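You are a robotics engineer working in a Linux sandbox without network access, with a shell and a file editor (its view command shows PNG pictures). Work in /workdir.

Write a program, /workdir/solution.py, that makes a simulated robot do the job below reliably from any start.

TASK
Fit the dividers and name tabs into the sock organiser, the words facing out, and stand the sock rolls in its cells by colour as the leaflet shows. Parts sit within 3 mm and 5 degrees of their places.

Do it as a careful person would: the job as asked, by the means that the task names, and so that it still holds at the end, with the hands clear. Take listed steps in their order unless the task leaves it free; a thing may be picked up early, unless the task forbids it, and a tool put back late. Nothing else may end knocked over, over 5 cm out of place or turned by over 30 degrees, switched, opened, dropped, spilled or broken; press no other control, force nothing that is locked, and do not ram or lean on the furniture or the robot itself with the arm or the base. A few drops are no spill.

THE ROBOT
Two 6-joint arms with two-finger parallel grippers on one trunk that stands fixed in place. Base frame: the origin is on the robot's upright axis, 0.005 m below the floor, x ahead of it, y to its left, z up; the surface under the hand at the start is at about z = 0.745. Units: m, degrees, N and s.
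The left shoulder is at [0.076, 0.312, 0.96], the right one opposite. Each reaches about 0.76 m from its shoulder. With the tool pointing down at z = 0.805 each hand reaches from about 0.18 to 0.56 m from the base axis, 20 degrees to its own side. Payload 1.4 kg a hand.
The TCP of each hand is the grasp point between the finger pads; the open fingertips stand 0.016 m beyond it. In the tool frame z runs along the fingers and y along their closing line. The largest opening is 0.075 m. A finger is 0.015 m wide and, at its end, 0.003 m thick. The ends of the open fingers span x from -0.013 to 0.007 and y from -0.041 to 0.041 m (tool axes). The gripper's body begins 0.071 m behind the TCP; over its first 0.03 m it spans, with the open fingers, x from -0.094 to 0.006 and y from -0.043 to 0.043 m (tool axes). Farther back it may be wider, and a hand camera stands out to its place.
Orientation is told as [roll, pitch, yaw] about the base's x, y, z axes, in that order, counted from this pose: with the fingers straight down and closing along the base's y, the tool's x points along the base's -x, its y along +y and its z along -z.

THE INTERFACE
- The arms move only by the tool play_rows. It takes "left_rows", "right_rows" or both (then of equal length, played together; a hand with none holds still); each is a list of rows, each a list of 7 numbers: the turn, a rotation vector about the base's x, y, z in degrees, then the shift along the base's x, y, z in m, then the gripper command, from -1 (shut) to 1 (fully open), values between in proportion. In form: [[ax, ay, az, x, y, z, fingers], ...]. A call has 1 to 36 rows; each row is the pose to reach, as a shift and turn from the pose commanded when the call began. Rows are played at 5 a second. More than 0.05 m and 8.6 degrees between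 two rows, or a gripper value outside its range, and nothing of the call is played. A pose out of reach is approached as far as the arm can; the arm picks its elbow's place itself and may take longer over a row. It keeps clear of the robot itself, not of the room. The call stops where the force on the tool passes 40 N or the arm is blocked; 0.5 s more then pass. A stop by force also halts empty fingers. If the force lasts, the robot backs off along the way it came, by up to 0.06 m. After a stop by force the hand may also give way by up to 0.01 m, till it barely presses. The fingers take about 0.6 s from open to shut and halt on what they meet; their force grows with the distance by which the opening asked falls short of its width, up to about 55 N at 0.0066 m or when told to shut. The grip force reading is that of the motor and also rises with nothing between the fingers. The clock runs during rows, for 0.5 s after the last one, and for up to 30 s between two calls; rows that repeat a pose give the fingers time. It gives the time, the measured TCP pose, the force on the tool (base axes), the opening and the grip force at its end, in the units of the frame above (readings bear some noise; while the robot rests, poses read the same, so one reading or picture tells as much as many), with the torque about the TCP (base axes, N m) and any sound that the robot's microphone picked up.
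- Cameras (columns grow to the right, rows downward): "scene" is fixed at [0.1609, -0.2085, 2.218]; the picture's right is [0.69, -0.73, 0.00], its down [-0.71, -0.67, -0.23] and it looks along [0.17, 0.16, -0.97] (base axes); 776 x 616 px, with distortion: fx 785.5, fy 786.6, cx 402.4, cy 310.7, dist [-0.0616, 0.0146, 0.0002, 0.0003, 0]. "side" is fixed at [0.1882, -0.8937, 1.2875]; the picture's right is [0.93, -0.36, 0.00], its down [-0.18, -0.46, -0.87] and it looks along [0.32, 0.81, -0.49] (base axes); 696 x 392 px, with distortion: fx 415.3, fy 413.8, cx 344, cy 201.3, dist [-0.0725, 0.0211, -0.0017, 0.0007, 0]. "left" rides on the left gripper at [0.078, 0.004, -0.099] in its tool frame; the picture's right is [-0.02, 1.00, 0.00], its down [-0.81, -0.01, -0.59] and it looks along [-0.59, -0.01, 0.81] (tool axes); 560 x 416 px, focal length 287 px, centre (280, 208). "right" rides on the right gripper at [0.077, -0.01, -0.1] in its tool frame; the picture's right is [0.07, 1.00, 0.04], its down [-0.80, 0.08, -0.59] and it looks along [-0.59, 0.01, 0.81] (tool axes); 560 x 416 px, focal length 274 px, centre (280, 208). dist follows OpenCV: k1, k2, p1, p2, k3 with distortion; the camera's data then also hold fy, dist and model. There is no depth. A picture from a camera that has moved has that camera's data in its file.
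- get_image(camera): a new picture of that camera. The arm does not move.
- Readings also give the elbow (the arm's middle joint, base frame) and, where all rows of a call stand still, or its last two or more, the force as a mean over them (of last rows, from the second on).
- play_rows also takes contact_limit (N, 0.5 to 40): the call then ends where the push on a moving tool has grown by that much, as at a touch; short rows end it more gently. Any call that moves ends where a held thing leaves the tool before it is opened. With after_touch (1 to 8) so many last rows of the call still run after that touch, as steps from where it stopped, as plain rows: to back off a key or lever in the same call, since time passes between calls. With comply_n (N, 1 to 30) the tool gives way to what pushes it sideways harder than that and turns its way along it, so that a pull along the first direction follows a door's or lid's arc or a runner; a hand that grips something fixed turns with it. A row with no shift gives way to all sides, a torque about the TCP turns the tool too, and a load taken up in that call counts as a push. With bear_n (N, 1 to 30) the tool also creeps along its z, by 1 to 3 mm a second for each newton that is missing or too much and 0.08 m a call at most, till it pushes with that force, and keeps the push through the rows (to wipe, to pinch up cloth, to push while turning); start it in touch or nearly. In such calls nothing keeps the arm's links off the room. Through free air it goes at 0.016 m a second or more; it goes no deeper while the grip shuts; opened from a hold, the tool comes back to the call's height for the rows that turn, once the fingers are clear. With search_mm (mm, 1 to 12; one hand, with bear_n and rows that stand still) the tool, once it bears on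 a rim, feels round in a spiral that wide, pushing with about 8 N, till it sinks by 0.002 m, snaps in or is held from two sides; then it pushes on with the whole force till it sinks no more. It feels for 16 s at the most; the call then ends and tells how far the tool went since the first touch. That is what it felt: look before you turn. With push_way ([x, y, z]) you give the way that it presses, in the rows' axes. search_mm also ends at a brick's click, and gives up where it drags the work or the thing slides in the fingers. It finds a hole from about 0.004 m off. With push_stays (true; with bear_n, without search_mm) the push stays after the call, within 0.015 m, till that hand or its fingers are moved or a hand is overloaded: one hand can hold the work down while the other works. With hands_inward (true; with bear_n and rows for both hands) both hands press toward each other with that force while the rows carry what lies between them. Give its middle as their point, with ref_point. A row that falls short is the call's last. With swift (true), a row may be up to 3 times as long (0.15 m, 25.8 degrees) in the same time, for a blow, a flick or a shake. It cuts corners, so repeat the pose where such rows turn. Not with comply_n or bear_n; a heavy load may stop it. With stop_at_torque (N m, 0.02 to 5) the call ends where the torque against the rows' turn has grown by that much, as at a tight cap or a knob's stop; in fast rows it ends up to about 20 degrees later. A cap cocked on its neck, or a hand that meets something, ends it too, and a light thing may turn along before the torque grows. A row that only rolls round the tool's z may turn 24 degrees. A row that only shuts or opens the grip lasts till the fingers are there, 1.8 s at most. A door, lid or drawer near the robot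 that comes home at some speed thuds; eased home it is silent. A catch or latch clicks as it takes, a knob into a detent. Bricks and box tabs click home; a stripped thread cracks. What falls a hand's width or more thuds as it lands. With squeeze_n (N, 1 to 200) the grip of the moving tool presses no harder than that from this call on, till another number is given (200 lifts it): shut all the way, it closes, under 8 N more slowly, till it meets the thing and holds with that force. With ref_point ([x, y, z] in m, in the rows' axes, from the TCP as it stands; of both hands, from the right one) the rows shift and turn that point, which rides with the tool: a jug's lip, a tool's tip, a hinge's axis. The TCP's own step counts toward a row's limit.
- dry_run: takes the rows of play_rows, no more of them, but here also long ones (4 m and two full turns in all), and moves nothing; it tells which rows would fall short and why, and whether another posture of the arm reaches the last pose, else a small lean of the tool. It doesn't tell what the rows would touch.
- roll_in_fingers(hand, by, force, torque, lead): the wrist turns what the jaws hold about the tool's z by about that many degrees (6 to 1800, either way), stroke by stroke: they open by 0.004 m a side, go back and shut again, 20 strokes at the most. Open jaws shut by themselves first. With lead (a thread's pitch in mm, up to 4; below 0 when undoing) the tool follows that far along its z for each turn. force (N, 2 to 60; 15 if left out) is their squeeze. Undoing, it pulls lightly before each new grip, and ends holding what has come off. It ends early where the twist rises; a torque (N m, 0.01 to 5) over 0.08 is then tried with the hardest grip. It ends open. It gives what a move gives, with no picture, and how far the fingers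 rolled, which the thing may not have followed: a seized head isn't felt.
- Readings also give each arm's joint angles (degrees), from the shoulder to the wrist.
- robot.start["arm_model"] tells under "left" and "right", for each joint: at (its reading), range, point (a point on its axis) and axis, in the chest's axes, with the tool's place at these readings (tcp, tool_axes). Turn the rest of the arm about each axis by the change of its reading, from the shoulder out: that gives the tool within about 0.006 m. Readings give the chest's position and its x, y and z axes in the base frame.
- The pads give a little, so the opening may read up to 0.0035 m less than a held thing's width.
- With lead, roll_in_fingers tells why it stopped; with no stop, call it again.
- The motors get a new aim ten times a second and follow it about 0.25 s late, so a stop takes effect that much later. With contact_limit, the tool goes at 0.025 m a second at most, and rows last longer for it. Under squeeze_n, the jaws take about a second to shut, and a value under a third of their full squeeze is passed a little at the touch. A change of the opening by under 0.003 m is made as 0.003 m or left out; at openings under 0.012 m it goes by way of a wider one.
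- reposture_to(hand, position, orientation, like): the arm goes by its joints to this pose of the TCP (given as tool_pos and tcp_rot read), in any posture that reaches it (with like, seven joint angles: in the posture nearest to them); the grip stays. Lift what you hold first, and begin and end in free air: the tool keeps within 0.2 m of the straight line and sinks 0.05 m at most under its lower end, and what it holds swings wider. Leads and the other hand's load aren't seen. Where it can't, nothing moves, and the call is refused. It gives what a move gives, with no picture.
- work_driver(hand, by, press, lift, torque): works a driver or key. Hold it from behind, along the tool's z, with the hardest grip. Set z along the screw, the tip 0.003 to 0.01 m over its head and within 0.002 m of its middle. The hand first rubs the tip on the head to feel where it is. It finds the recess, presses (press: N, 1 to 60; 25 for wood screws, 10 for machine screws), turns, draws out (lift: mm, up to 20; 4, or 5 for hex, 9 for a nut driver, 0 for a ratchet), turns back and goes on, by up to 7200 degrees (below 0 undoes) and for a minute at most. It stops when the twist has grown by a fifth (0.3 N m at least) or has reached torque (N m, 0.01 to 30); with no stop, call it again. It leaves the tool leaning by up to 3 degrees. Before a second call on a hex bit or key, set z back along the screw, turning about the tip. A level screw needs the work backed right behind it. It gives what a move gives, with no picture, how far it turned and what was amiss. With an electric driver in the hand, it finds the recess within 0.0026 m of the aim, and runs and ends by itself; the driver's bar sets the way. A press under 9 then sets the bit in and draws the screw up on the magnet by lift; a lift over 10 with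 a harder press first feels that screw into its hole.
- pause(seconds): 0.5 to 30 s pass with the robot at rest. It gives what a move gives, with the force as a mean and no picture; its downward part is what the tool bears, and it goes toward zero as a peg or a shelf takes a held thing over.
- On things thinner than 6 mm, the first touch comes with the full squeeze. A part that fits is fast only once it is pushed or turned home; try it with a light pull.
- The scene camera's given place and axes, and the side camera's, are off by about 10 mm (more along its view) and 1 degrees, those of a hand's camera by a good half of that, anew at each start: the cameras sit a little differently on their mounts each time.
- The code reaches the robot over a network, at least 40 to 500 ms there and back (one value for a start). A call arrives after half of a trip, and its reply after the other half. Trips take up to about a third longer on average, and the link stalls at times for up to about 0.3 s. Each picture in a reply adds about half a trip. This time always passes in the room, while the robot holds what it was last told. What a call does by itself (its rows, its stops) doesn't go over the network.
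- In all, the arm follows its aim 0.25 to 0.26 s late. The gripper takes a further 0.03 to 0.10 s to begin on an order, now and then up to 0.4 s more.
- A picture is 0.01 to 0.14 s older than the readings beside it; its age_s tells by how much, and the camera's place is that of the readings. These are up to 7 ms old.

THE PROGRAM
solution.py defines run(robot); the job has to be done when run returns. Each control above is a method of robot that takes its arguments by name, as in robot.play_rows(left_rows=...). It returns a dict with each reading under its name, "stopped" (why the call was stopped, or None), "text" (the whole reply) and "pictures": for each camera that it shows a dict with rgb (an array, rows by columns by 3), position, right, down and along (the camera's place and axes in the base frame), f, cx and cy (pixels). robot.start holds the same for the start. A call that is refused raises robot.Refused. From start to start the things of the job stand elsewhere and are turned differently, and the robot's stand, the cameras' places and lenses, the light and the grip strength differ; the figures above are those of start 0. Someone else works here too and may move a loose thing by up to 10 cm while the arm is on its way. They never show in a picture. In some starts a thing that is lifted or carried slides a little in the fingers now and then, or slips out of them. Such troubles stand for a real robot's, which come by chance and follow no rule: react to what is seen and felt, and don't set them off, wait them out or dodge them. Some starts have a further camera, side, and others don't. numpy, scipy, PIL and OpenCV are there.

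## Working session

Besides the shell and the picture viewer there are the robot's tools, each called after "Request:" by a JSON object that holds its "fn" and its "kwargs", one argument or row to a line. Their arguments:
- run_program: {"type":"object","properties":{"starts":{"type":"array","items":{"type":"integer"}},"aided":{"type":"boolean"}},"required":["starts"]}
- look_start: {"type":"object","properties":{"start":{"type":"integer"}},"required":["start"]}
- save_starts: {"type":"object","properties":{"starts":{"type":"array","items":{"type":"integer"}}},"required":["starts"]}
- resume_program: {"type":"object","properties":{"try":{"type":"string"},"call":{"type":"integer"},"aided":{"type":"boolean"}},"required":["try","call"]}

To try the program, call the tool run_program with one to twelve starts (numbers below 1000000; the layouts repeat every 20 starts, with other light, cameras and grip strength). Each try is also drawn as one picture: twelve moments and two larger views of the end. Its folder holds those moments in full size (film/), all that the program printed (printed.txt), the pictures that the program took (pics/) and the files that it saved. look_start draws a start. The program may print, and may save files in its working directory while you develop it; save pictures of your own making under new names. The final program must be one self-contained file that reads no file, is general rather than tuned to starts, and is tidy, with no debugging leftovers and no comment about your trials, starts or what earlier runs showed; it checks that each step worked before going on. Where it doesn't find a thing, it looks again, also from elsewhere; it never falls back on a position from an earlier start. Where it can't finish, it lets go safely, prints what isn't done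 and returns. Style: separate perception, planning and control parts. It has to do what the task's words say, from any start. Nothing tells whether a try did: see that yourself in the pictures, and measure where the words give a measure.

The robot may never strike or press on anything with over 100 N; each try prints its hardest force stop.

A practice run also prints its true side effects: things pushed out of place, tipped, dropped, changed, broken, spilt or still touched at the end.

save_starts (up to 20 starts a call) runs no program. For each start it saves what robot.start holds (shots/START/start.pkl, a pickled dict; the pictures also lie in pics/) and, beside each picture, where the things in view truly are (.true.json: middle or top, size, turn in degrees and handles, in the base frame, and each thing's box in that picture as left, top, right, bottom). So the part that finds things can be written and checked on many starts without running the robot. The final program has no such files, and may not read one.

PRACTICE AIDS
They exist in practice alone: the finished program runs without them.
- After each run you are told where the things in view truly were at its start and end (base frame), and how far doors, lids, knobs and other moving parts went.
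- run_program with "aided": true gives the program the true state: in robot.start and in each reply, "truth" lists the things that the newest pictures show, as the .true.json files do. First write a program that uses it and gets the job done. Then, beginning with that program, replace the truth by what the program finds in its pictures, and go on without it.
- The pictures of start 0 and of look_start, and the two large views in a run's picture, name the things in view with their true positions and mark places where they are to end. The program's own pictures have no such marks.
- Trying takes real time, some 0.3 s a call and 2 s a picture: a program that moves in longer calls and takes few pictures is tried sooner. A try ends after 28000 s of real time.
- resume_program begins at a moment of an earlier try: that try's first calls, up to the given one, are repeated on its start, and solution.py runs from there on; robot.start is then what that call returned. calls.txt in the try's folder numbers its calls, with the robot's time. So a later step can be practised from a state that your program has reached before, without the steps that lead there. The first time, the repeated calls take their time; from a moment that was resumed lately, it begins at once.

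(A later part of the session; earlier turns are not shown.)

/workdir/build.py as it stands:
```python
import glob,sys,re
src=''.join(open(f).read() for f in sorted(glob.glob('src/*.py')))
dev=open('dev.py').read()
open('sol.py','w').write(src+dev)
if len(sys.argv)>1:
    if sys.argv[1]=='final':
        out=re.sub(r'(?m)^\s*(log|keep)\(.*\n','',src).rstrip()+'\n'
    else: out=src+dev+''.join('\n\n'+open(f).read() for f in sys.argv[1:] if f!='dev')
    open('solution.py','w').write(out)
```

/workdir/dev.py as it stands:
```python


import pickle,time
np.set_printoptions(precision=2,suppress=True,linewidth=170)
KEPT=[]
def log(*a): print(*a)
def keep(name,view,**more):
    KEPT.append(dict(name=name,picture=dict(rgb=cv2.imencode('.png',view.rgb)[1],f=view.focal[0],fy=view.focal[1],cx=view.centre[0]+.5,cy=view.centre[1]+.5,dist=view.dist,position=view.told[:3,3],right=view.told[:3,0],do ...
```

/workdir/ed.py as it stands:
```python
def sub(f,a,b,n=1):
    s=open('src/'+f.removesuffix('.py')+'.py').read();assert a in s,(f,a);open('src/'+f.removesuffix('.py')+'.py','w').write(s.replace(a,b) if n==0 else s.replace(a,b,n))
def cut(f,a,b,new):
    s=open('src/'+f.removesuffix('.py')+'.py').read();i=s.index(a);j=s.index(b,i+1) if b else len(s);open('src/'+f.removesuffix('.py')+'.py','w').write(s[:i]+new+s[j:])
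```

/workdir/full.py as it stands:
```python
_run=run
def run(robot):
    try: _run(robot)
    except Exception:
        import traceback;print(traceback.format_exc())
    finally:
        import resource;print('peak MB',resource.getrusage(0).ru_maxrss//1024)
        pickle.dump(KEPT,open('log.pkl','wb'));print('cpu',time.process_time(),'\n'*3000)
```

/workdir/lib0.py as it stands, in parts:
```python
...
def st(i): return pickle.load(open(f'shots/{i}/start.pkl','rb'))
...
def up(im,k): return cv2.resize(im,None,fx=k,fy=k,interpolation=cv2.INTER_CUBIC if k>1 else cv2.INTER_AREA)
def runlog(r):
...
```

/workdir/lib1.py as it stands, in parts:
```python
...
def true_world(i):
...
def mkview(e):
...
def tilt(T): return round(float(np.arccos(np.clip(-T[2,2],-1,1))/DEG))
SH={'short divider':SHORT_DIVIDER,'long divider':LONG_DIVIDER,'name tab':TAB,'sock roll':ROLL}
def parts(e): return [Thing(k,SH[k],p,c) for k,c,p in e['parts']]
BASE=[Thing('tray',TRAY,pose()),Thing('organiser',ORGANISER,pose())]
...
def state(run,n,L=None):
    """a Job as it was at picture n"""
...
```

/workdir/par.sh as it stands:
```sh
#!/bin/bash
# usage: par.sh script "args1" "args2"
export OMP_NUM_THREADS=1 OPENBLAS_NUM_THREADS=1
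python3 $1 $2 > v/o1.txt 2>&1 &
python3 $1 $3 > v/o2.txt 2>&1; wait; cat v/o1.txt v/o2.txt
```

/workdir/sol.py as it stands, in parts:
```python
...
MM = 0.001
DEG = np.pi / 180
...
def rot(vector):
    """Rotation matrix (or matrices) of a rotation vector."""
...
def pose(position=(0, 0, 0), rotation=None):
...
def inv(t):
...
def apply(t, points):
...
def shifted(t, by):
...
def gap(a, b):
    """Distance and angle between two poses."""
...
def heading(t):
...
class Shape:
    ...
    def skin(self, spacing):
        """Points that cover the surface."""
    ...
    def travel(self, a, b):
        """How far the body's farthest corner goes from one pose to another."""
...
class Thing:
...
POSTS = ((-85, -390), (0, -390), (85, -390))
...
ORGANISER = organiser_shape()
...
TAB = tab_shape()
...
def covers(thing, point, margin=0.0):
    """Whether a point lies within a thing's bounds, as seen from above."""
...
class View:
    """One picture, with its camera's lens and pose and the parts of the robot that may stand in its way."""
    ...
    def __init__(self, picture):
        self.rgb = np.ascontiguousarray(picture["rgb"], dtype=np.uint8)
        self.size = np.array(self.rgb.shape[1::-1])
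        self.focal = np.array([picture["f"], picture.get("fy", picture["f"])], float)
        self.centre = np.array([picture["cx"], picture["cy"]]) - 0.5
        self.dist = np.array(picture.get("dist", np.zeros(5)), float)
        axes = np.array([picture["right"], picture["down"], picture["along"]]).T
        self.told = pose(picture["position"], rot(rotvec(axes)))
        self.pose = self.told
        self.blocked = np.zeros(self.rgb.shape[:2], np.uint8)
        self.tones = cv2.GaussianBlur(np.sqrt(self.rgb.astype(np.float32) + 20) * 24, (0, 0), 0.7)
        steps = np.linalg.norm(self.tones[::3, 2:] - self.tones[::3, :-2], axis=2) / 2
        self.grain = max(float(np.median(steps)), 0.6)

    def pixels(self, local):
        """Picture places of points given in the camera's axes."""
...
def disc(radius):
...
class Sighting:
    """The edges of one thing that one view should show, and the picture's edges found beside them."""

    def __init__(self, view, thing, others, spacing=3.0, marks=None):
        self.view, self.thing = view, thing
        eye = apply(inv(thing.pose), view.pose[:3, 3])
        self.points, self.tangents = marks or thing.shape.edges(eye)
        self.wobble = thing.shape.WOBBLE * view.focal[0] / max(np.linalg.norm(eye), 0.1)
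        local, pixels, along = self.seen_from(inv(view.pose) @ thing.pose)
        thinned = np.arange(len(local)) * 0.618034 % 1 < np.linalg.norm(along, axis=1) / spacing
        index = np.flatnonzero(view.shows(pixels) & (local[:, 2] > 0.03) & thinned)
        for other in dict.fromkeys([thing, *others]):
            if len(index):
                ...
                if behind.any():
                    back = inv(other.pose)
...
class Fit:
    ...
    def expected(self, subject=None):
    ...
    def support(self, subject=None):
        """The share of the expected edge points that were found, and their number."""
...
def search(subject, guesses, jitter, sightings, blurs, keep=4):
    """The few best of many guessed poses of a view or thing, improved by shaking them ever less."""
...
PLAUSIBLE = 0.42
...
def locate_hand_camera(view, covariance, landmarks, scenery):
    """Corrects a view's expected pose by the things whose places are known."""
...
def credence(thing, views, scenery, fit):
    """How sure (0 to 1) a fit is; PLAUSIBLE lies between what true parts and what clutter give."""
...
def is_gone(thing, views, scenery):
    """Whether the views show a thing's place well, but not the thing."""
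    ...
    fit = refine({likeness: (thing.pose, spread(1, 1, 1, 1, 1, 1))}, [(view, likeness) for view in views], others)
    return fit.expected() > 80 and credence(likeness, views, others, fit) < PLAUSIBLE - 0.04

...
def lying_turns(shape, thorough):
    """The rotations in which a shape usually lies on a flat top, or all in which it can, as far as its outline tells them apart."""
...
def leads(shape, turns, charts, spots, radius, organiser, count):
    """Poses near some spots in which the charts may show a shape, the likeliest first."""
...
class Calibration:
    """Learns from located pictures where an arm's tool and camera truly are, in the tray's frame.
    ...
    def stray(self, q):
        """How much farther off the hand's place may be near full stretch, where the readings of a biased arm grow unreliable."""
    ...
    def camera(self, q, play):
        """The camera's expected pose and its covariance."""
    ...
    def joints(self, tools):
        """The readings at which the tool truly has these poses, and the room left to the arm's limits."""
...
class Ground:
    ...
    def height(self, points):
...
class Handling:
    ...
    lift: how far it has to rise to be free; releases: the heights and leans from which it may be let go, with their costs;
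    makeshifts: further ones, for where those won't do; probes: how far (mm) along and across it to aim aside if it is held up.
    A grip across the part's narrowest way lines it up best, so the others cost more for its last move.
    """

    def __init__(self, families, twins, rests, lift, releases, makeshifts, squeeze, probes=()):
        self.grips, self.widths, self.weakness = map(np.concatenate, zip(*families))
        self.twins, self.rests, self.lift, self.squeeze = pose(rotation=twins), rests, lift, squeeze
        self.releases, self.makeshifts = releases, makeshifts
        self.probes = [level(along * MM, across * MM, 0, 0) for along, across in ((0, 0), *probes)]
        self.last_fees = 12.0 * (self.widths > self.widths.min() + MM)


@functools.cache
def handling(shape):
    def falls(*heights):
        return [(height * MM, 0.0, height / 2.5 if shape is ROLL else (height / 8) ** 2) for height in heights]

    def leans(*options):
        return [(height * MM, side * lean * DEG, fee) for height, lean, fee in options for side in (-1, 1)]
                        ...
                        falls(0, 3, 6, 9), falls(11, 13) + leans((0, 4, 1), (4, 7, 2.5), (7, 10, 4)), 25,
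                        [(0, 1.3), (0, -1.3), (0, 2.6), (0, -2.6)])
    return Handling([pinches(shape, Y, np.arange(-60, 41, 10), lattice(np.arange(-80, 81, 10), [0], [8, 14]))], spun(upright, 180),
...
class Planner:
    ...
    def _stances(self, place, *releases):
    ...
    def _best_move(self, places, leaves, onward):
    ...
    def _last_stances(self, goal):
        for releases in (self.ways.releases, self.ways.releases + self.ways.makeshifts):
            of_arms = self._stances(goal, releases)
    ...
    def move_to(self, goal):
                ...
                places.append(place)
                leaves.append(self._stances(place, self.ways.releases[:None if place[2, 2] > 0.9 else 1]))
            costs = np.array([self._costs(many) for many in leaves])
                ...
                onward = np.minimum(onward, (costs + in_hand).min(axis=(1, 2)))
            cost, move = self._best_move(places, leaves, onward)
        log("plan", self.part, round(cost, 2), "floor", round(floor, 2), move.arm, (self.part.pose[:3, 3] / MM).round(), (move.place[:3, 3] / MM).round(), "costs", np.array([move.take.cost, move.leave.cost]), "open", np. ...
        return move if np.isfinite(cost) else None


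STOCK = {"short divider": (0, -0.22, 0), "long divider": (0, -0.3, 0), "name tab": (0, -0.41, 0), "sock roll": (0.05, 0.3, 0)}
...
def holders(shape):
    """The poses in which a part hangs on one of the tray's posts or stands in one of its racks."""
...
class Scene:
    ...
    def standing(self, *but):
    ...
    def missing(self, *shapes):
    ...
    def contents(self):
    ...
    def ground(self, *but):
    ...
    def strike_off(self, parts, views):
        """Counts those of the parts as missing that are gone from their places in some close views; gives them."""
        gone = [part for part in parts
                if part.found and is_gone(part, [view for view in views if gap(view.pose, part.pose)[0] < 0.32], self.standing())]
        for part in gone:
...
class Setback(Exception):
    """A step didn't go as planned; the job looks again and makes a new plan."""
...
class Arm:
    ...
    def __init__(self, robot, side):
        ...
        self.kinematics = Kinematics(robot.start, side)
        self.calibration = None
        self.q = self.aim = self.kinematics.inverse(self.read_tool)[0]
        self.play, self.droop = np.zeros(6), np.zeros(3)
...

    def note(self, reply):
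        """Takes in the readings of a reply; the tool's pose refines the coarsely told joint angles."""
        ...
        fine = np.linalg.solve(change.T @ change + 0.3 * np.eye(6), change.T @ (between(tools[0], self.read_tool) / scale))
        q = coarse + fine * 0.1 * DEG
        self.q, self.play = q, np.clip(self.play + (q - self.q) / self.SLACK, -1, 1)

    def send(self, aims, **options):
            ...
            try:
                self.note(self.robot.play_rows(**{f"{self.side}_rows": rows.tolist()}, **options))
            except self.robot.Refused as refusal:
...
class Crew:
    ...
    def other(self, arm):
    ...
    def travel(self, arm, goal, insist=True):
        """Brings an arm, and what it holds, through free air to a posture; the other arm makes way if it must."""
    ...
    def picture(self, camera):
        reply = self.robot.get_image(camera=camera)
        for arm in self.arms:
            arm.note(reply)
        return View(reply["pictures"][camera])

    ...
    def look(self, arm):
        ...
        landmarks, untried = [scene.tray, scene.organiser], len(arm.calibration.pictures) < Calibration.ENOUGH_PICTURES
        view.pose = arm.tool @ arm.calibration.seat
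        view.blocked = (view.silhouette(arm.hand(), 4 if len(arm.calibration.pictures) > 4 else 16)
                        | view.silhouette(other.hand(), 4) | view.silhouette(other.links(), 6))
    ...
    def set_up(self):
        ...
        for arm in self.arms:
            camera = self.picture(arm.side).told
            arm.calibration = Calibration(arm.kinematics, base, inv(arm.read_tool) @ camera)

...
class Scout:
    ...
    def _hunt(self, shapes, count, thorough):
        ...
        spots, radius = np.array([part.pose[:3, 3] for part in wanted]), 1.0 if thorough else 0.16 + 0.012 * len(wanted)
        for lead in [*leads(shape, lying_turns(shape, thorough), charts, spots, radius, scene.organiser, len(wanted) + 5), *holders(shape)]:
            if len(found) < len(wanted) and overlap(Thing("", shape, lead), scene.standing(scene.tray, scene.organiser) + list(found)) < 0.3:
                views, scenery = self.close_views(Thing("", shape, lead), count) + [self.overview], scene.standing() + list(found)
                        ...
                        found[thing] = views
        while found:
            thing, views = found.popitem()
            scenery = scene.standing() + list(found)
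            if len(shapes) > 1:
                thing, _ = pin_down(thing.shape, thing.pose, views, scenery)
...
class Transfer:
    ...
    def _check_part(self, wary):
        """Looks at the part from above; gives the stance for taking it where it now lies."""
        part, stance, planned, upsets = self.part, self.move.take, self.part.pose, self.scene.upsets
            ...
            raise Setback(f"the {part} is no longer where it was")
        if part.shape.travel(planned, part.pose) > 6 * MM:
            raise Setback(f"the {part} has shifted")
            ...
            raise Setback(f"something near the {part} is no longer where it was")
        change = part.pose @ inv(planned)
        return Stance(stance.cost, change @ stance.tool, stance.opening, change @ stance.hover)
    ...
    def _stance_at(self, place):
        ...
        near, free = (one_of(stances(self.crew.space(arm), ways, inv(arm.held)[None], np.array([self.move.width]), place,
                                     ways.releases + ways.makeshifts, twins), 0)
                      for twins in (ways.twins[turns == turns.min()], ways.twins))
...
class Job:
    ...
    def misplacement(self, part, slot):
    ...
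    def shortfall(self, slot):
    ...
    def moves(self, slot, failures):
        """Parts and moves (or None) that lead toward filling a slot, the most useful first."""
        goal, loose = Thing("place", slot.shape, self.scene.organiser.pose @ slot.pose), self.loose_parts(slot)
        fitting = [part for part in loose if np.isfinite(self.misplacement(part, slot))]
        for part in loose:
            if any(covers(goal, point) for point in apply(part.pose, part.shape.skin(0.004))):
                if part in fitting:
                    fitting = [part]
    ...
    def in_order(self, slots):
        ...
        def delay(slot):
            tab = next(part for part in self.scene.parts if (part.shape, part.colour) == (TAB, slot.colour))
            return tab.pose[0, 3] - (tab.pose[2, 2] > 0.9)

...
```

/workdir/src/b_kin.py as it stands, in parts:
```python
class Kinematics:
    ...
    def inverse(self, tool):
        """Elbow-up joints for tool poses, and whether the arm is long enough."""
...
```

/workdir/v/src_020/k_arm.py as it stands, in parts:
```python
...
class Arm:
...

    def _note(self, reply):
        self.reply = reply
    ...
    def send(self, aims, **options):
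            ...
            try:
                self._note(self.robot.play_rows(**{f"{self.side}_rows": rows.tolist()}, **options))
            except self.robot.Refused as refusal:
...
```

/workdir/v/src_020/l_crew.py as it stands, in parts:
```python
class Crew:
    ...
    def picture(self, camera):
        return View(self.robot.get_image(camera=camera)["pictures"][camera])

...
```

```bash
cd /workdir && grep -H -c -i "left the fingers\|thud\|leaves the tool\|left the tool" runs/*/printed.txt | grep -v ":0" ; grep -H "^!! [a-zN]" runs/01[6-9]*/printed.txt runs/020*/printed.txt | grep -v "held up\|gone\|organiser moved\|jam\|resync" | cut -c6-200 | head -20; grep -H "   load True" runs/01[7-9]*/printed.txt runs/020*/printed.txt | python3 -c "
import sys,re,numpy as np
for l in sys.stdin:
    v=np.array(re.search(r'\[(.*)\]',l)[1].split(),float)
    if np.linalg.norm(v[:3])>6 or np.linalg.norm(v[3:])>9: print(l[5:17],v.round(),l.split()[-1],end=' ; ')
"
```

```text
017_start2/printed.txt:!! None ["right hand out of reach, approached as far as the arm can: row 22 (row 22: the arm would meet the robot's body; short by 0.022 m and 0.0 degrees)"] [[ 37.  37.  1
017_start2/printed.txt:!! None ["right hand out of reach, approached as far as the arm can: row 26 (row 26: the arm would meet the robot's body; short by 0.024 m and 3.0 degrees)"] [[ 36.  35.  2
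017_start2/printed.txt:!! None ["right hand out of reach, approached as far as the arm can: row 31 (row 31: the arm would meet the robot's body; short by 0.022 m and 1.0 degrees)"] [[ 36.  38.  1
017_start2/printed.txt:!! None ["right hand out of reach, approached as far as the arm can: row 22 (row 22: the arm would meet the robot's body; short by 0.023 m and 0.0 degrees)"] [[ 38.  38.  1
017_start2/printed.txt:!! None ["right hand out of reach, approached as far as the arm can: row 22 (row 22: the arm would meet the robot's body; short by 0.024 m and 0.0 degrees)"] [[ 38.  38.  2
017_start2/printed.txt:!! None ["right hand out of reach, approached as far as the arm can: row 28 (row 28: the arm would meet the robot's body; short by 0.021 m and 0.0 degrees)"] [[ 34.  33.  2
017_start2/printed.txt:!! None ["right hand out of reach, approached as far as the arm can: row 22 (row 22: the arm would meet the robot's body; short by 0.022 m and 0.0 degrees)"] [[ 37.  37.  2
017_start2/printed.txt:!! None ["right hand out of reach, approached as far as the arm can: row 27 (row 27: the arm would meet the robot's body; short by 0.025 m and 1.0 degrees)"] [[ 36.  36.  2
017_start2/printed.txt:!! None ["right hand out of reach, approached as far as the arm can: row 22 (row 22: the arm would meet the robot's body; short by 0.024 m and 0.0 degrees)"] [[ 37.  37.  2
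017_start2/printed.txt:!! None ["right hand out of reach, approached as far as the arm can: row 22 (row 22: the arm would meet the robot's body; short by 0.023 m and 0.0 degrees)"] [[ 36.  36.  2
017_start2/printed.txt:!! None ["right hand out of reach, approached as far as the arm can: row 22 (row 22: the arm would meet the robot's body; short by 0.024 m and 0.0 degrees)"] [[ 35.  34.  2
017_start2/printed.txt:!! None ["right hand out of reach, approached as far as the arm can: row 22 (row 22: the arm would meet the robot's body; short by 0.023 m and 0.0 degrees)"] [[ 34.  34.  2
017_start2/printed.txt:!! None ["right hand out of reach, approached as far as the arm can: row 22 (row 22: the arm would meet the robot's body; short by 0.022 m and 0.0 degrees)"] [[ 34.  34.  2
017_start2/printed.txt:!! None ["right hand out of reach, approached as far as the arm can: row 22 (row 22: the arm would meet the robot's body; short by 0.025 m and 0.0 degrees)"] [[ 34.  34.  2
017_start2/printed.txt:!! None ["right hand out of reach, approached as far as the arm can: row 28 (row 28: the arm would meet the robot's body; short by 0.022 m and 2.0 degrees)"] [[ 32.  34.  2
019_start120/printed.txt:!! stopped in row 2 (right hand): the force on the tool passed its limit at 40 N (the readings are from after the stop); the commanded pose is now the measured one [] [[ 
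019_start120/printed.txt:!! stopped in row 2 (right hand): the force on the tool passed its limit at 40 N (the readings are from after the stop); the commanded pose is now the measured one [] [[ 
020_start149/printed.txt:!! None ["left hand out of reach, approached as far as the arm can: row 14 (row 14: the arm would meet the robot's body; short by 0.004 m and 2.0 degrees)"] [[  7.  12.  
017_start2/p [-11.   0.   3.   0.  32.  -0.] 0.0356 ; 017_start2/p [ 10.   1.  -7.  -1. -17.  -0.] 0.0499 ; 017_start2/p [-4. -0.  6.  1. 11.  0.] 0.0499 ; 018_start103 [  4.   0.  -4.  -0. -12.  -0.] 0.0353 ; 018_start105 [  3.   0.  -0.  -1. -15.  -0.] 0.0356 ; 018_start105 [-5.  1.  0.  0. 12. -0.] 0.0352 ; 018_start105 [-4.  2.  5. -0.  5. -0.] 0.0352 ; 018_start105 [11.  0. -4.  1. -9.  0.] 0.0492 ; 018_start106 [ 6. -0. -9.  1. -3. -1.] 0.0355 ; 019_start120 [ 4. -1. -7. -0.  1.  0.] 0.0043 ; 019_start120 [  3.   2. -11.   1. -17.   4.] 0.0144 ; 019_start120 [ 1.  0.  6. -0. 18. -1.] 0.0144 ; 019_start120 [  3.   2.  -9.   2. -15.   1.] 0.0144 ; 019_start120 [-15.   2.   8.  -0.  25.  -0.] 0.0351 ; 019_start120 [-3. -3. -8.  0. 54. -0.] 0.0351 ; 019_start120 [-13.   0.  -6.   0.   1.  -0.] 0.0351 ; 019_start120 [  4.   0.   1.  -0. -16.   0.] 0.0351 ; 019_start120 [  2.  -0.   3.  -0. -13.  -0.] 0.0355 ; 019_start120 [  4.  -0.   2.   0. -26.  -0.] 0.0355 ; 019_start120 [ 1.  1. -1.  1. -9. -2.] 0.0355 ; 019_start120 [ 5. -0. -5.  1. -2. -0.] 0.0355 ; 019_start120 [-4.  0.  5. -0.  2. -0.] 0.0355 ; 019_start120 [  3.   1.  -2.  -0. -13.  -0.] 0.0351 ; 019_start120 [  3.   0.  -1.  -0. -16.   0.] 0.0355 ; 019_start121 [ 4. -0. -8. -0. 12.  0.] 0.0145 ; 019_start121 [ 6.  0. -9. -0. 13. -0.] 0.0145 ; 019_start123 [ -7.  -1.   5.   0. -12.   0.] 0.004 ; 019_start124 [-4.  0.  6.  0.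  2.  0.] 0.0145 ; 019_start124 [-18.   0.   6.   0.  24.   0.] 0.035 ; 019_start124 [ 2. -1. -6. -0.  5.  0.] 0.035 ; 019_start127 [-5. -0. -7. -0.  1. -0.] 0.0039 ; 019_start131 [-1.  1. -6. -1. -4.  0.] 0.0038 ; 019_start131 [ -3.   1. -11.   0.   1.  -1.] 0.0038 ; 019_start131 [-4. -1.  5.  0. -2.  0.] 0.0038 ; 019_start131 [ 6.  1. -3. -0. -4. -0.] 0.0038 ; 019_start131 [-3.  1.  7.  0.  0.  0.] 0.0143 ; 020_start149 [ 5. -0. -5. -0.  4.  0.] 0.0146 ; 020_start150 [ 6. -4.  0.  0. -2.  0.] 0.0494 ; 020_start150 [-4.  5. -3. -2. -1.  0.] 0.0494 ; 020_start150 [ 6.  2.  0. -0.  0. -1.] 0.0494 ; 020_start150 [-11.   1.   1.   1.   1.   0.] 0.0494 ; 020_start158 [ 4. -2. -7.  1.  1. -0.] 0.0144 ; 
```

```bash
cd /workdir && cat > e12.py <<'E'
from ed import *
sub('l_crew','''        reply = self.robot.get_image(camera=camera)
        for arm in self.arms:
            arm.note(reply)
        return View(reply["pictures"][camera])''','''        return View(self.robot.get_image(camera=camera)["pictures"][camera])''')
sub('l_crew','''            camera = self.picture(arm.side).told
            arm.calibration = Calibration(arm.kinematics, base, inv(arm.read_tool) @ camera)''','''            arm.calibration = Calibration(arm.kinematics, base, arm.read_seat)''')
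sub('l_crew','''        view.pose = arm.tool @ arm.calibration.seat
''','''        arm.note_picture(view)
        view.pose = arm.tool @ arm.calibration.seat
''')
sub('k_arm','self.note(','self._note(',0)
sub('k_arm','def note(','def _note(')
sub('k_arm','''        self.calibration = None
''','''        self.read_seat, self.calibration = inv(self.read_tool) @ View(robot.start["pictures"][side]).told, None
''')
sub('k_arm','''        q = coarse + fine * 0.1 * DEG
        self.q, self.play''','''        self._turn_to(coarse + fine * 0.1 * DEG)

    def note_picture(self, view):
        """Takes in where the camera is read to be, since the arm still creeps a little after a call."""
        self._turn_to(self.kinematics.inverse(view.told @ inv(self.read_seat))[0])

    def _turn_to(self, q):
        self.q, self.play''')
# tumbles
sub('i_plan','''    makeshifts: further ones, for where those won't do; probes: how far (mm) along and across it to aim aside if it is held up.
''','''    makeshifts: further ones, for where those won't do; tumbles: yet more, from which it falls onto its side;
    probes: how far (mm) along and across it to aim aside if it is held up.
''')
sub('i_plan','squeeze, probes=()):','squeeze, probes=(), tumbles=()):')
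sub('i_plan','self.releases, self.makeshifts = releases, makeshifts','self.releases, self.makeshifts, self.tumbles = releases, makeshifts, list(tumbles)')
sub('i_plan','''self.widths.min() + MM)
''','''self.widths.min() + MM)

    def all_releases(self, place):
        return self.releases + (self.makeshifts if is_upright(place) else self.tumbles)


def is_upright(place):
    return place[2, 2] > 0.9
''')
sub('i_plan','''(0, 2.6), (0, -2.6)])''','''(0, 2.6), (0, -2.6)], leans((2.5, 10, 1), (4.5, 20, 2), (6, 30, 4)))''')
sub('i_plan','(self.ways.releases, self.ways.releases + self.ways.makeshifts)','(self.ways.releases, self.ways.all_releases(goal))')
sub('i_plan','None if place[2, 2] > 0.9 else 1','None if is_upright(place) else 1')
sub('i_plan','''            cost, move = self._best_move(places, leaves, onward)
''','''            cost, move = self._best_move(places, leaves, onward)
            if cost > floor + 4 * self.PER_MOVE:
                leaves[1:] = [self._stances(place, self.ways.all_releases(place)) for place in places[1:]]
                cost, move = self._best_move(places, leaves, onward)
''')
sub('m_move','ways.releases + ways.makeshifts, twins','ways.all_releases(place), twins')
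sub('n_job','(tab.pose[2, 2] > 0.9)','is_upright(tab.pose)')
E
python3 e12.py && python3 build.py; python3 t50.py 020_start150 149 5 8 | sed 's/ sock roll//;s/  */ /g' | cut -c1-170; python3 - <<'E'
from lib1 import *
import glob
for i in (0,3,149,150):
    s=st(i);p=s['pictures']['left'];print(p['position'],p['right'],sorted(s['pictures']),p.get('age_s'))
E
```

```text
[(np.float64(21.9), np.float64(0.5)), (np.float64(11.5), np.float64(0.5))]
plan orange name tab 12.1 floor 1.2 right hand [ 71. -489. 9.] [-110. -325. 7.] costs [0.2 1.53] open [56. 56.] tilt [31. 50.] drop 2
 79 elbow [-11. -12. 39. 37.] stray [0. 0. 0. 0.] roll [-89. 108.]
plan orange name tab 7.01 floor 1.54 right hand [-110. -325. 7.] [ 0. -390. 17.] costs [0.2 1.16] open [56. 56.] tilt [34. 55.] drop 6
 8 elbow [23. 22. 65. 63.] stray [0. 0. 0. 0.] roll [48. 1.]
plan orange name tab 1.21 floor 1.57 right hand [ 0. -390. 17.] [-136. 0. 44.] costs [0.37 0.39] open [34.6 34.6] tilt [9. 9.] drop 0
 1 elbow [ 13. 10. -9. -14.] stray [0. 0. 0. 0.] roll [90. 30.]
[0.18 0.48 1.08] [0.02 1.   0.02] ['left', 'right', 'scene', 'side'] 0.1
[0.15 0.5  1.08] [ 0.04  1.   -0.05] ['left', 'right', 'scene', 'side'] 0.04
[0.18 0.47 1.07] [0.18 0.98 0.07] ['left', 'right', 'scene', 'side'] 0.029
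[0.22 0.27 1.08] [ 0.12  0.99 -0.06] ['left', 'right', 'scene', 'side'] 0.1
```

```bash
cd /workdir && cat > e13.py <<'E'
from ed import *
# gone
sub('f_find','''    return fit.expected() > 80 and credence(likeness, views, others, fit) < PLAUSIBLE - 0.04''','''    return fit.expected() > 80 and fit.support()[0] < 0.3 and credence(likeness, views, others, fit) < PLAUSIBLE - 0.04''')
sub('j_goal','''        """Counts those of the parts as missing that are gone from their places in some close views; gives them."""
        gone = [part for part in parts
                if part.found and is_gone(''','''        """Counts those of the parts as missing that some close views show gone from their places outside the organiser; gives them."""
        gone = [part for part in parts if part.found and part not in self.contents()
                and is_gone(''')
# scout
sub('l_scout','''        for lead in [*leads(shape, lying_turns(shape, thorough), charts, spots, radius, scene.organiser, len(wanted) + 5), *holders(shape)]:
''','''        stowed = [(part.shape, part.pose) for part in wanted if covers(scene.organiser, part.pose[:3, 3])]
        likely = [*leads(shape, lying_turns(shape, thorough), charts, spots, radius, scene.organiser, len(wanted) + 5), *holders(shape)]
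        for shape, lead in stowed + [(shape, lead) for lead in likely]:
''')
sub('l_scout','''        while found:
            thing, views = found.popitem()
            scenery = scene.standing() + list(found)
''','''        for thing in list(found):
            views, scenery = found.pop(thing), scene.standing() + list(found)
''')
# occupied slot
sub('n_job','''        fitting = [part for part in loose if np.isfinite(self.misplacement(part, slot))]
''','''        fitting = [part for part in loose if np.isfinite(self.misplacement(part, slot))]
        if any(covers(goal, part.pose[:3, 3]) for part in self.scene.missing(slot.shape)):
            return
''')
sub('n_job','''the most useful first."""''','''the most useful first; none while a lost part may lie there."""''')
# relative correction
cut('m_move','''        if part.shape.travel(planned, part.pose) > 6 * MM:''','''        change = part.pose @ inv(planned)''','''        low, high = self.arm.calibration.stray(self.arm.calibration.joints(np.array([stance.tool, stance.hover]))[0])
        if part.shape.travel(planned, part.pose) > 6 * MM + high:
            raise Setback(f"the {part} has shifted")
        neighbours = [other for other in self.scene.parts if other is not part and gap(other.pose, part.pose)[0] < 0.17]
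        if wary and high < 2 * MM and self.scene.strike_off(neighbours, [view]):
            raise Setback(f"something near the {part} is no longer where it was")
        misread = (self.arm.tool @ self.arm.calibration.seat - view.pose)[:3, 3]
        part.pose = shifted(part.pose, misread * min(low / (high + MM), 1))
''')
sub('m_move','''gives the stance for taking it where it now lies."""''','''gives the stance for taking it where it now lies, as this arm reckons places."""''')
E
python3 e13.py && python3 build.py; cat > t80.py <<'E'
# replay hand camera locating for far postures
from lib1 import *
import sys
np.set_printoptions(linewidth=200,suppress=True)
for a in sys.argv[1:]:
    r,ns=a.split(':');L=runlog(r+'/');ns=list(map(int,ns.split(',')));job=state(r,min(ns)-1,L)
    for n in ns:
        e=L[n];c=[x for x in job.crew.arms if x.side==e['side']][0].calibration;v=mkview(e);B=[BASE[0],Thing('o',ORGANISER,e['org'])]
        ex,cov=c.camera(e['q'],e['play']);v.pose=ex;t0=time.time();f=locate_hand_camera(v,cov,B,B+parts(e))
        print(r[9:],n,e['side'][0],'stray',round(c.stray(e['q'])/MM,1),'was',round(e['share'],2),'now',round(f.support()[0],2),((v.pose-ex)[:3,3]/MM).round(1),round(time.time()-t0,1))
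E
python3 t80.py 020_start149:98,190,200,203 020_start150:219,222,225,256,677,679 020_start142:156,158
```

```text
149 98 r stray 9.4 was 0.52 now 0.66 [ 0.3 -7.9 -0.8] 0.3
149 190 l stray 11.1 was 0.36 now 0.62 [-7.3 -3.7 -2.6] 0.4
149 200 l stray 10.9 was 0.38 now 0.63 [-7.7 -4.7 -2.3] 0.4
149 203 l stray 9.2 was 0.34 now 0.56 [-8.9 -3.7 -3.3] 0.3
150 219 l stray 13.8 was 0.39 now 0.67 [-9.3  6.3 -0.2] 0.4
150 222 l stray 14.6 was 0.41 now 0.66 [-10.1   6.   -0.2] 0.4
150 225 l stray 12.3 was 0.38 now 0.61 [-5.7  4.3 -1.9] 0.4
150 256 l stray 14.3 was 0.36 now 0.61 [-7.4  5.  -1.2] 0.4
150 677 l stray 12.2 was 0.34 now 0.64 [-10.2   4.4  -0.6] 0.4
150 679 l stray 11.8 was 0.38 now 0.71 [-7.2  2.2 -0.7] 0.3
142 156 l stray 8.4 was 0.45 now 0.61 [-7.3 -2.1 -3.4] 0.3
142 158 l stray 8.1 was 0.49 now 0.62 [-6.1 -0.2 -2.1] 0.4
```

```bash
cd /workdir && cat > e14.py <<'E'
from ed import *
sub('e_fit','''        self.tones = cv2''','''        self.burnt = cv2.erode((self.rgb.min(axis=2) > 244).astype(np.uint8), disc(2))
        self.tones = cv2''')
sub('e_fit','''        for other in dict.fromkeys([thing, *others]):''','''        index = index[view.burnt[tuple(np.rint(pixels[index, ::-1]).astype(int).T)] == 0]
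        for other in dict.fromkeys([thing, *others]):''')
sub('e_fit','''that one view should show, and''','''that one view should show where it isn't overexposed, and''')
E
python3 e14.py && python3 build.py; python3 t77.py 020_start158; cat > t81.py <<'E'
from lib1 import *
import sys,sol
sol.log=lambda *a:None
rng=np.random.default_rng(int(sys.argv[1]))
for r in sys.argv[2:]:
    L=runlog(r+'/');n=[k for k,e in enumerate(L) if sum('div' in a and abs(p[1,3])<.1 for a,_,p in e['parts'])==5][3];job=state(r,n,L);del L
    for name,R in (('ridge',rot(X*np.pi)),('end',rot(Y*np.pi/2)),('face',rot(X*np.pi/2)),('back',rot(-X*np.pi/2))):
        k=rng.integers(3);s=job.slots[5+k];t=[p for p in job.scene.parts if (p.shape,p.colour)==(TAB,s.colour)][0];old=t.pose;g=job.scene.ground(t)
        while True:
            a=rng.uniform(0,7);p=np.r_[np.array(POSTS[rng.integers(3)])*MM+rng.uniform(.03,.11)*np.array([np.cos(a),np.sin(a)]),0];Q=rot(Z*rng.uniform(0,7))@R
            T=pose(p+(float(g.height(p))-(TAB.corners@Q[2]).min())*Z,Q);H=g.height(apply(T,TAB.skin(.003)*1.15))
            if np.ptp(H)<1e-4 and H.max()<1e-3 and p[0]>-.18: break
        t.pose=T;out=[];t0=time.time()
        for _ in range(5):
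            if job.shortfall(s)<.1: break
            part,m=next(((p,m) for p,m in job.moves(s,[]) if m),(None,None))
            if not m: out.append('FAIL');break
            out.append(f"{'' if part is t else 'other '}{m.take.cost:.1f}/{m.leave.cost:.1f}w{m.width/MM:.0f}");part.pose=m.place
        print(r[9:],name,(T[:3,3]/MM).round(),round(heading(T)/DEG),out,round(time.time()-t0),flush=True);t.pose=old
E
timeout 570 ./par.sh t81.py "1 020_start149 020_start142 020_start120 019_start123" "2 020_start150 020_start158 019_start131 019_start121"
```

```text
158 short divider [  -0. -165.   26.] [(52, np.float64(0.49)), (49, np.float64(0.37))] 294 0.35 0.35
158 white sock roll [-34.   2.  39.] [(244, np.float64(0.57))] 92 0.65 0.59
```

```bash
cd /workdir && cat par.sh; pgrep -af t81; cat /tmp/par* v/par* 2>/dev/null | cut -c1-150
```

```text
#!/bin/bash
# usage: par.sh script "args1" "args2"
export OMP_NUM_THREADS=1 OPENBLAS_NUM_THREADS=1
python3 $1 $2 > v/o1.txt 2>&1 &
python3 $1 $3 > v/o2.txt 2>&1; wait; cat v/o1.txt v/o2.txt
```

```bash
cd /workdir && cat v/o1.txt v/o2.txt | cut -c1-150
```

```text
149 ridge [  39. -375.   14.] 20 ['2.2/1.4w36', '0.4/1.7w36', '0.4/0.4w15'] 69
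149 end [-154. -449.   12.] -144 ['0.2/0.6w15', '0.4/0.5w15'] 7
149 face [ 122. -340.    7.] 82 ['0.3/0.2w36', '0.2/1.0w36', '0.5/0.4w15'] 13
149 back [-127. -484.    1.] 16 ['0.1/0.1w36', '0.2/1.0w36', '0.4/0.4w15'] 13
142 ridge [ 106. -298.   14.] 77 ['0.2/5.5w36', '0.2/1.6w36', '0.6/0.5w15'] 78
142 end [ -54. -482.   12.] 113 ['0.3/1.8w15', '0.4/0.4w15'] 8
142 face [-107. -482.    1.] 26 ['0.4/1.6w36', '0.7/0.4w15'] 8
142 back [  78. -344.    7.] -27 ['0.5/0.1w36', '0.2/1.6w36', '0.6/0.5w15'] 16
120 ridge [ 124. -372.   14.] 150 ['0.6/4.2w36', '0.7/1.1w36', '0.5/0.7w15'] 71
120 end [-112. -355.   18.] 159 ['0.5/0.5w15', '0.4/0.4w15'] 7
120 face [ -98. -488.    1.] -106 ['0.1/0.1w36', '0.2/1.2w36', '0.4/0.4w15'] 14
120 back [  -4. -467.    1.] -23 ['0.1/0.1w36', '0.2/1.2w36', '0.4/0.4w15'] 14
123 ridge [  24. -451.    8.] 147 ['0.3/1.5w36', '0.2/1.0w36', '0.4/0.4w15'] 70
123 end [-129. -328.   18.] 30 ['FAIL'] 157
123 face [ -88. -329.    7.] 31 ['0.2/0.1w36', '0.2/1.0w36', '0.4/0.4w15'] 10
123 back [  61. -458.    1.] 124 ['0.4/0.2w36', '0.2/1.0w36', '0.5/0.4w15'] 10
150 ridge [-132. -307.   14.] 37 ['0.6/1.6w36', '0.2/1.6w36', '0.4/0.4w15'] 88
150 end [-111. -320.   18.] 60 ['FAIL'] 238
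150 face [ -38. -396.    7.] 42 ['0.6/0.3w36', '0.6/1.1w36', '0.4/0.4w15'] 17
150 back [  10. -461.    1.] 87 ['0.5/0.1w36', '0.2/1.2w36', '0.5/0.4w15'] 17
158 ridge [   9. -347.   14.] 73 ['FAIL'] 2
158 end [  22. -368.   18.] -26 ['FAIL'] 153
158 face [  58. -455.    1.] 27 ['0.3/0.2w36', '0.2/1.0w36', '0.4/0.4w15'] 11
158 back [ -77. -464.    1.] 17 ['0.1/0.1w36', '0.2/1.0w36', '0.5/0.4w15'] 11
```

```bash
cd /workdir && cat > t82.py <<'E'
from lib1 import *
import glob,json
for i in sorted(int(x) for x in os.listdir('shots')):
    W,_=true_world(i);T={}
    for f in glob.glob(f'shots/{i}/pics/*.true.json'):
        j=json.load(open(f));j=j if isinstance(j,list) else j.get('things',j)
        for t in j:
            if 'tab' in t['name'] and 'centre' in t: T[t['name']]=t
    print(i,' '.join(str((apply(inv(W),np.array(t['centre']))/MM).round().astype(int).tolist()).replace(' ','') for t in T.values()),end=' | ')
E
python3 t82.py; echo; grep -h "plan .* name tab" runs/01[6-9]*/printed.txt runs/020*/printed.txt | grep -o "hand \[[^]]*\]" | awk '{print $NF}' | sort | uniq -c | tr '\n' ' '
```

```text
0 [21,-369,9] [67,-452,1] [-131,-440,9] | 1 [3,-389,18] [88,-389,18] [-62,-385,9] | 2 [-39,-404,10] [56,-441,8] [-136,-391,8] | 3 [3,-389,18] [88,-389,18] [-129,-414,10] | 4 [0,-390,18] [84,-390,18] [-85,-390,18] | 5 [-3,-448,1] [77,-351,7] [-146,-394,10] | 6 [30,-419,12] [83,-391,18] [-126,-408,9] | 7 [-1,-390,18] [105,-355,7] [-61,-442,7] | 8 [-38,-377,7] [116,-441,8] [-145,-395,9] | 9 [11,-431,13] [84,-390,18] [-48,-401,8] | 10 [-48,-444,8] [71,-488,8] [-132,-397,7] | 11 [-64,-487,1] [83,-390,18] [-148,-416,12] | 12 [21,-420,14] [89,-389,18] [-81,-457,2] | 13 [24,-408,12] [68,-361,9] [-131,-404,9] | 14 [18,-435,1] [102,-345,7] [-74,-429,14] | 15 [7,-363,13] [83,-390,18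] [-115,-436,1] | 16 [4,-440,2] [68,-434,13] [-84,-390,18] | 17 [2,-390,18] [81,-418,18] [-47,-367,7] | 18 [27,-422,13] [71,-409,16] [-129,-387,8] | 19 [-3,-390,18] [47,-454,2] [-48,-391,8] | 20 [21,-369,9] [67,-452,1] [-131,-440,9] | 21 [3,-389,18] [88,-389,18] [-62,-385,9] | 22 [-39,-404,10] [56,-441,8] [-136,-391,8] | 30 [-48,-444,8] [71,-489,8] [-132,-397,7] | 33 [24,-408,12] [68,-361,9] [-131,-404,9] | 42 [-39,-404,10] [56,-441,8] [-136,-391,8] | 50 [-48,-444,8] [71,-489,8] [-132,-397,7] | 120 [21,-369,9] [67,-452,1] [-131,-440,9] | 121 [3,-389,18] [88,-389,18] [-62,-385,9] | 123 [-3,-389,18] [82,-390,18] [-136,-410,10] | 124 [0,-390,18] [84,-390,18] [-85,-390,18] | 127 [-1,-390,18] [105,-355,7] [-61,-442,7] | 131 [-64,-487,1] [83,-390,18] [-148,-416,12] | 142 [-39,-404,10] [56,-441,8] [-136,-391,8] | 148 [-38,-377,7] [116,-441,8] [-145,-395,9] | 149 [11,-431,13] [84,-390,18] [-48,-401,8] | 150 [-48,-444,8] [71,-489,8] [-132,-397,7] | 158 [27,-422,13] [71,-409,16] [-129,-387,8] | 1013 [24,-408,12] [68,-360,9] [-131,-404,9] | 
      2 1.]       7 10.]       1 11.]       6 12.]       4 13.]       6 16.]       6 17.]      45 18.]       4 19.]       2 2.]       1 20.]       1 21.]       2 38.]       7 44.]       3 45.]       2 46.]       1 47.]       1 48.]       3 5.]       7 6.]       1 65.]       1 66.]       2 67.]      25 7.]      53 8.]      17 9.] 
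```

```bash
cd /workdir && python3 build.py full.py && wc -l solution.py && ls runs | tail -8 && free -m
```

```text
2426 solution.py
019_start127
019_start131
020_start120
020_start142
020_start148
020_start149
020_start150
020_start158
               total        used        free      shared  buff/cache   available
Mem:            3984         387        3081          13         762        3597
Swap:              0           0           0
```

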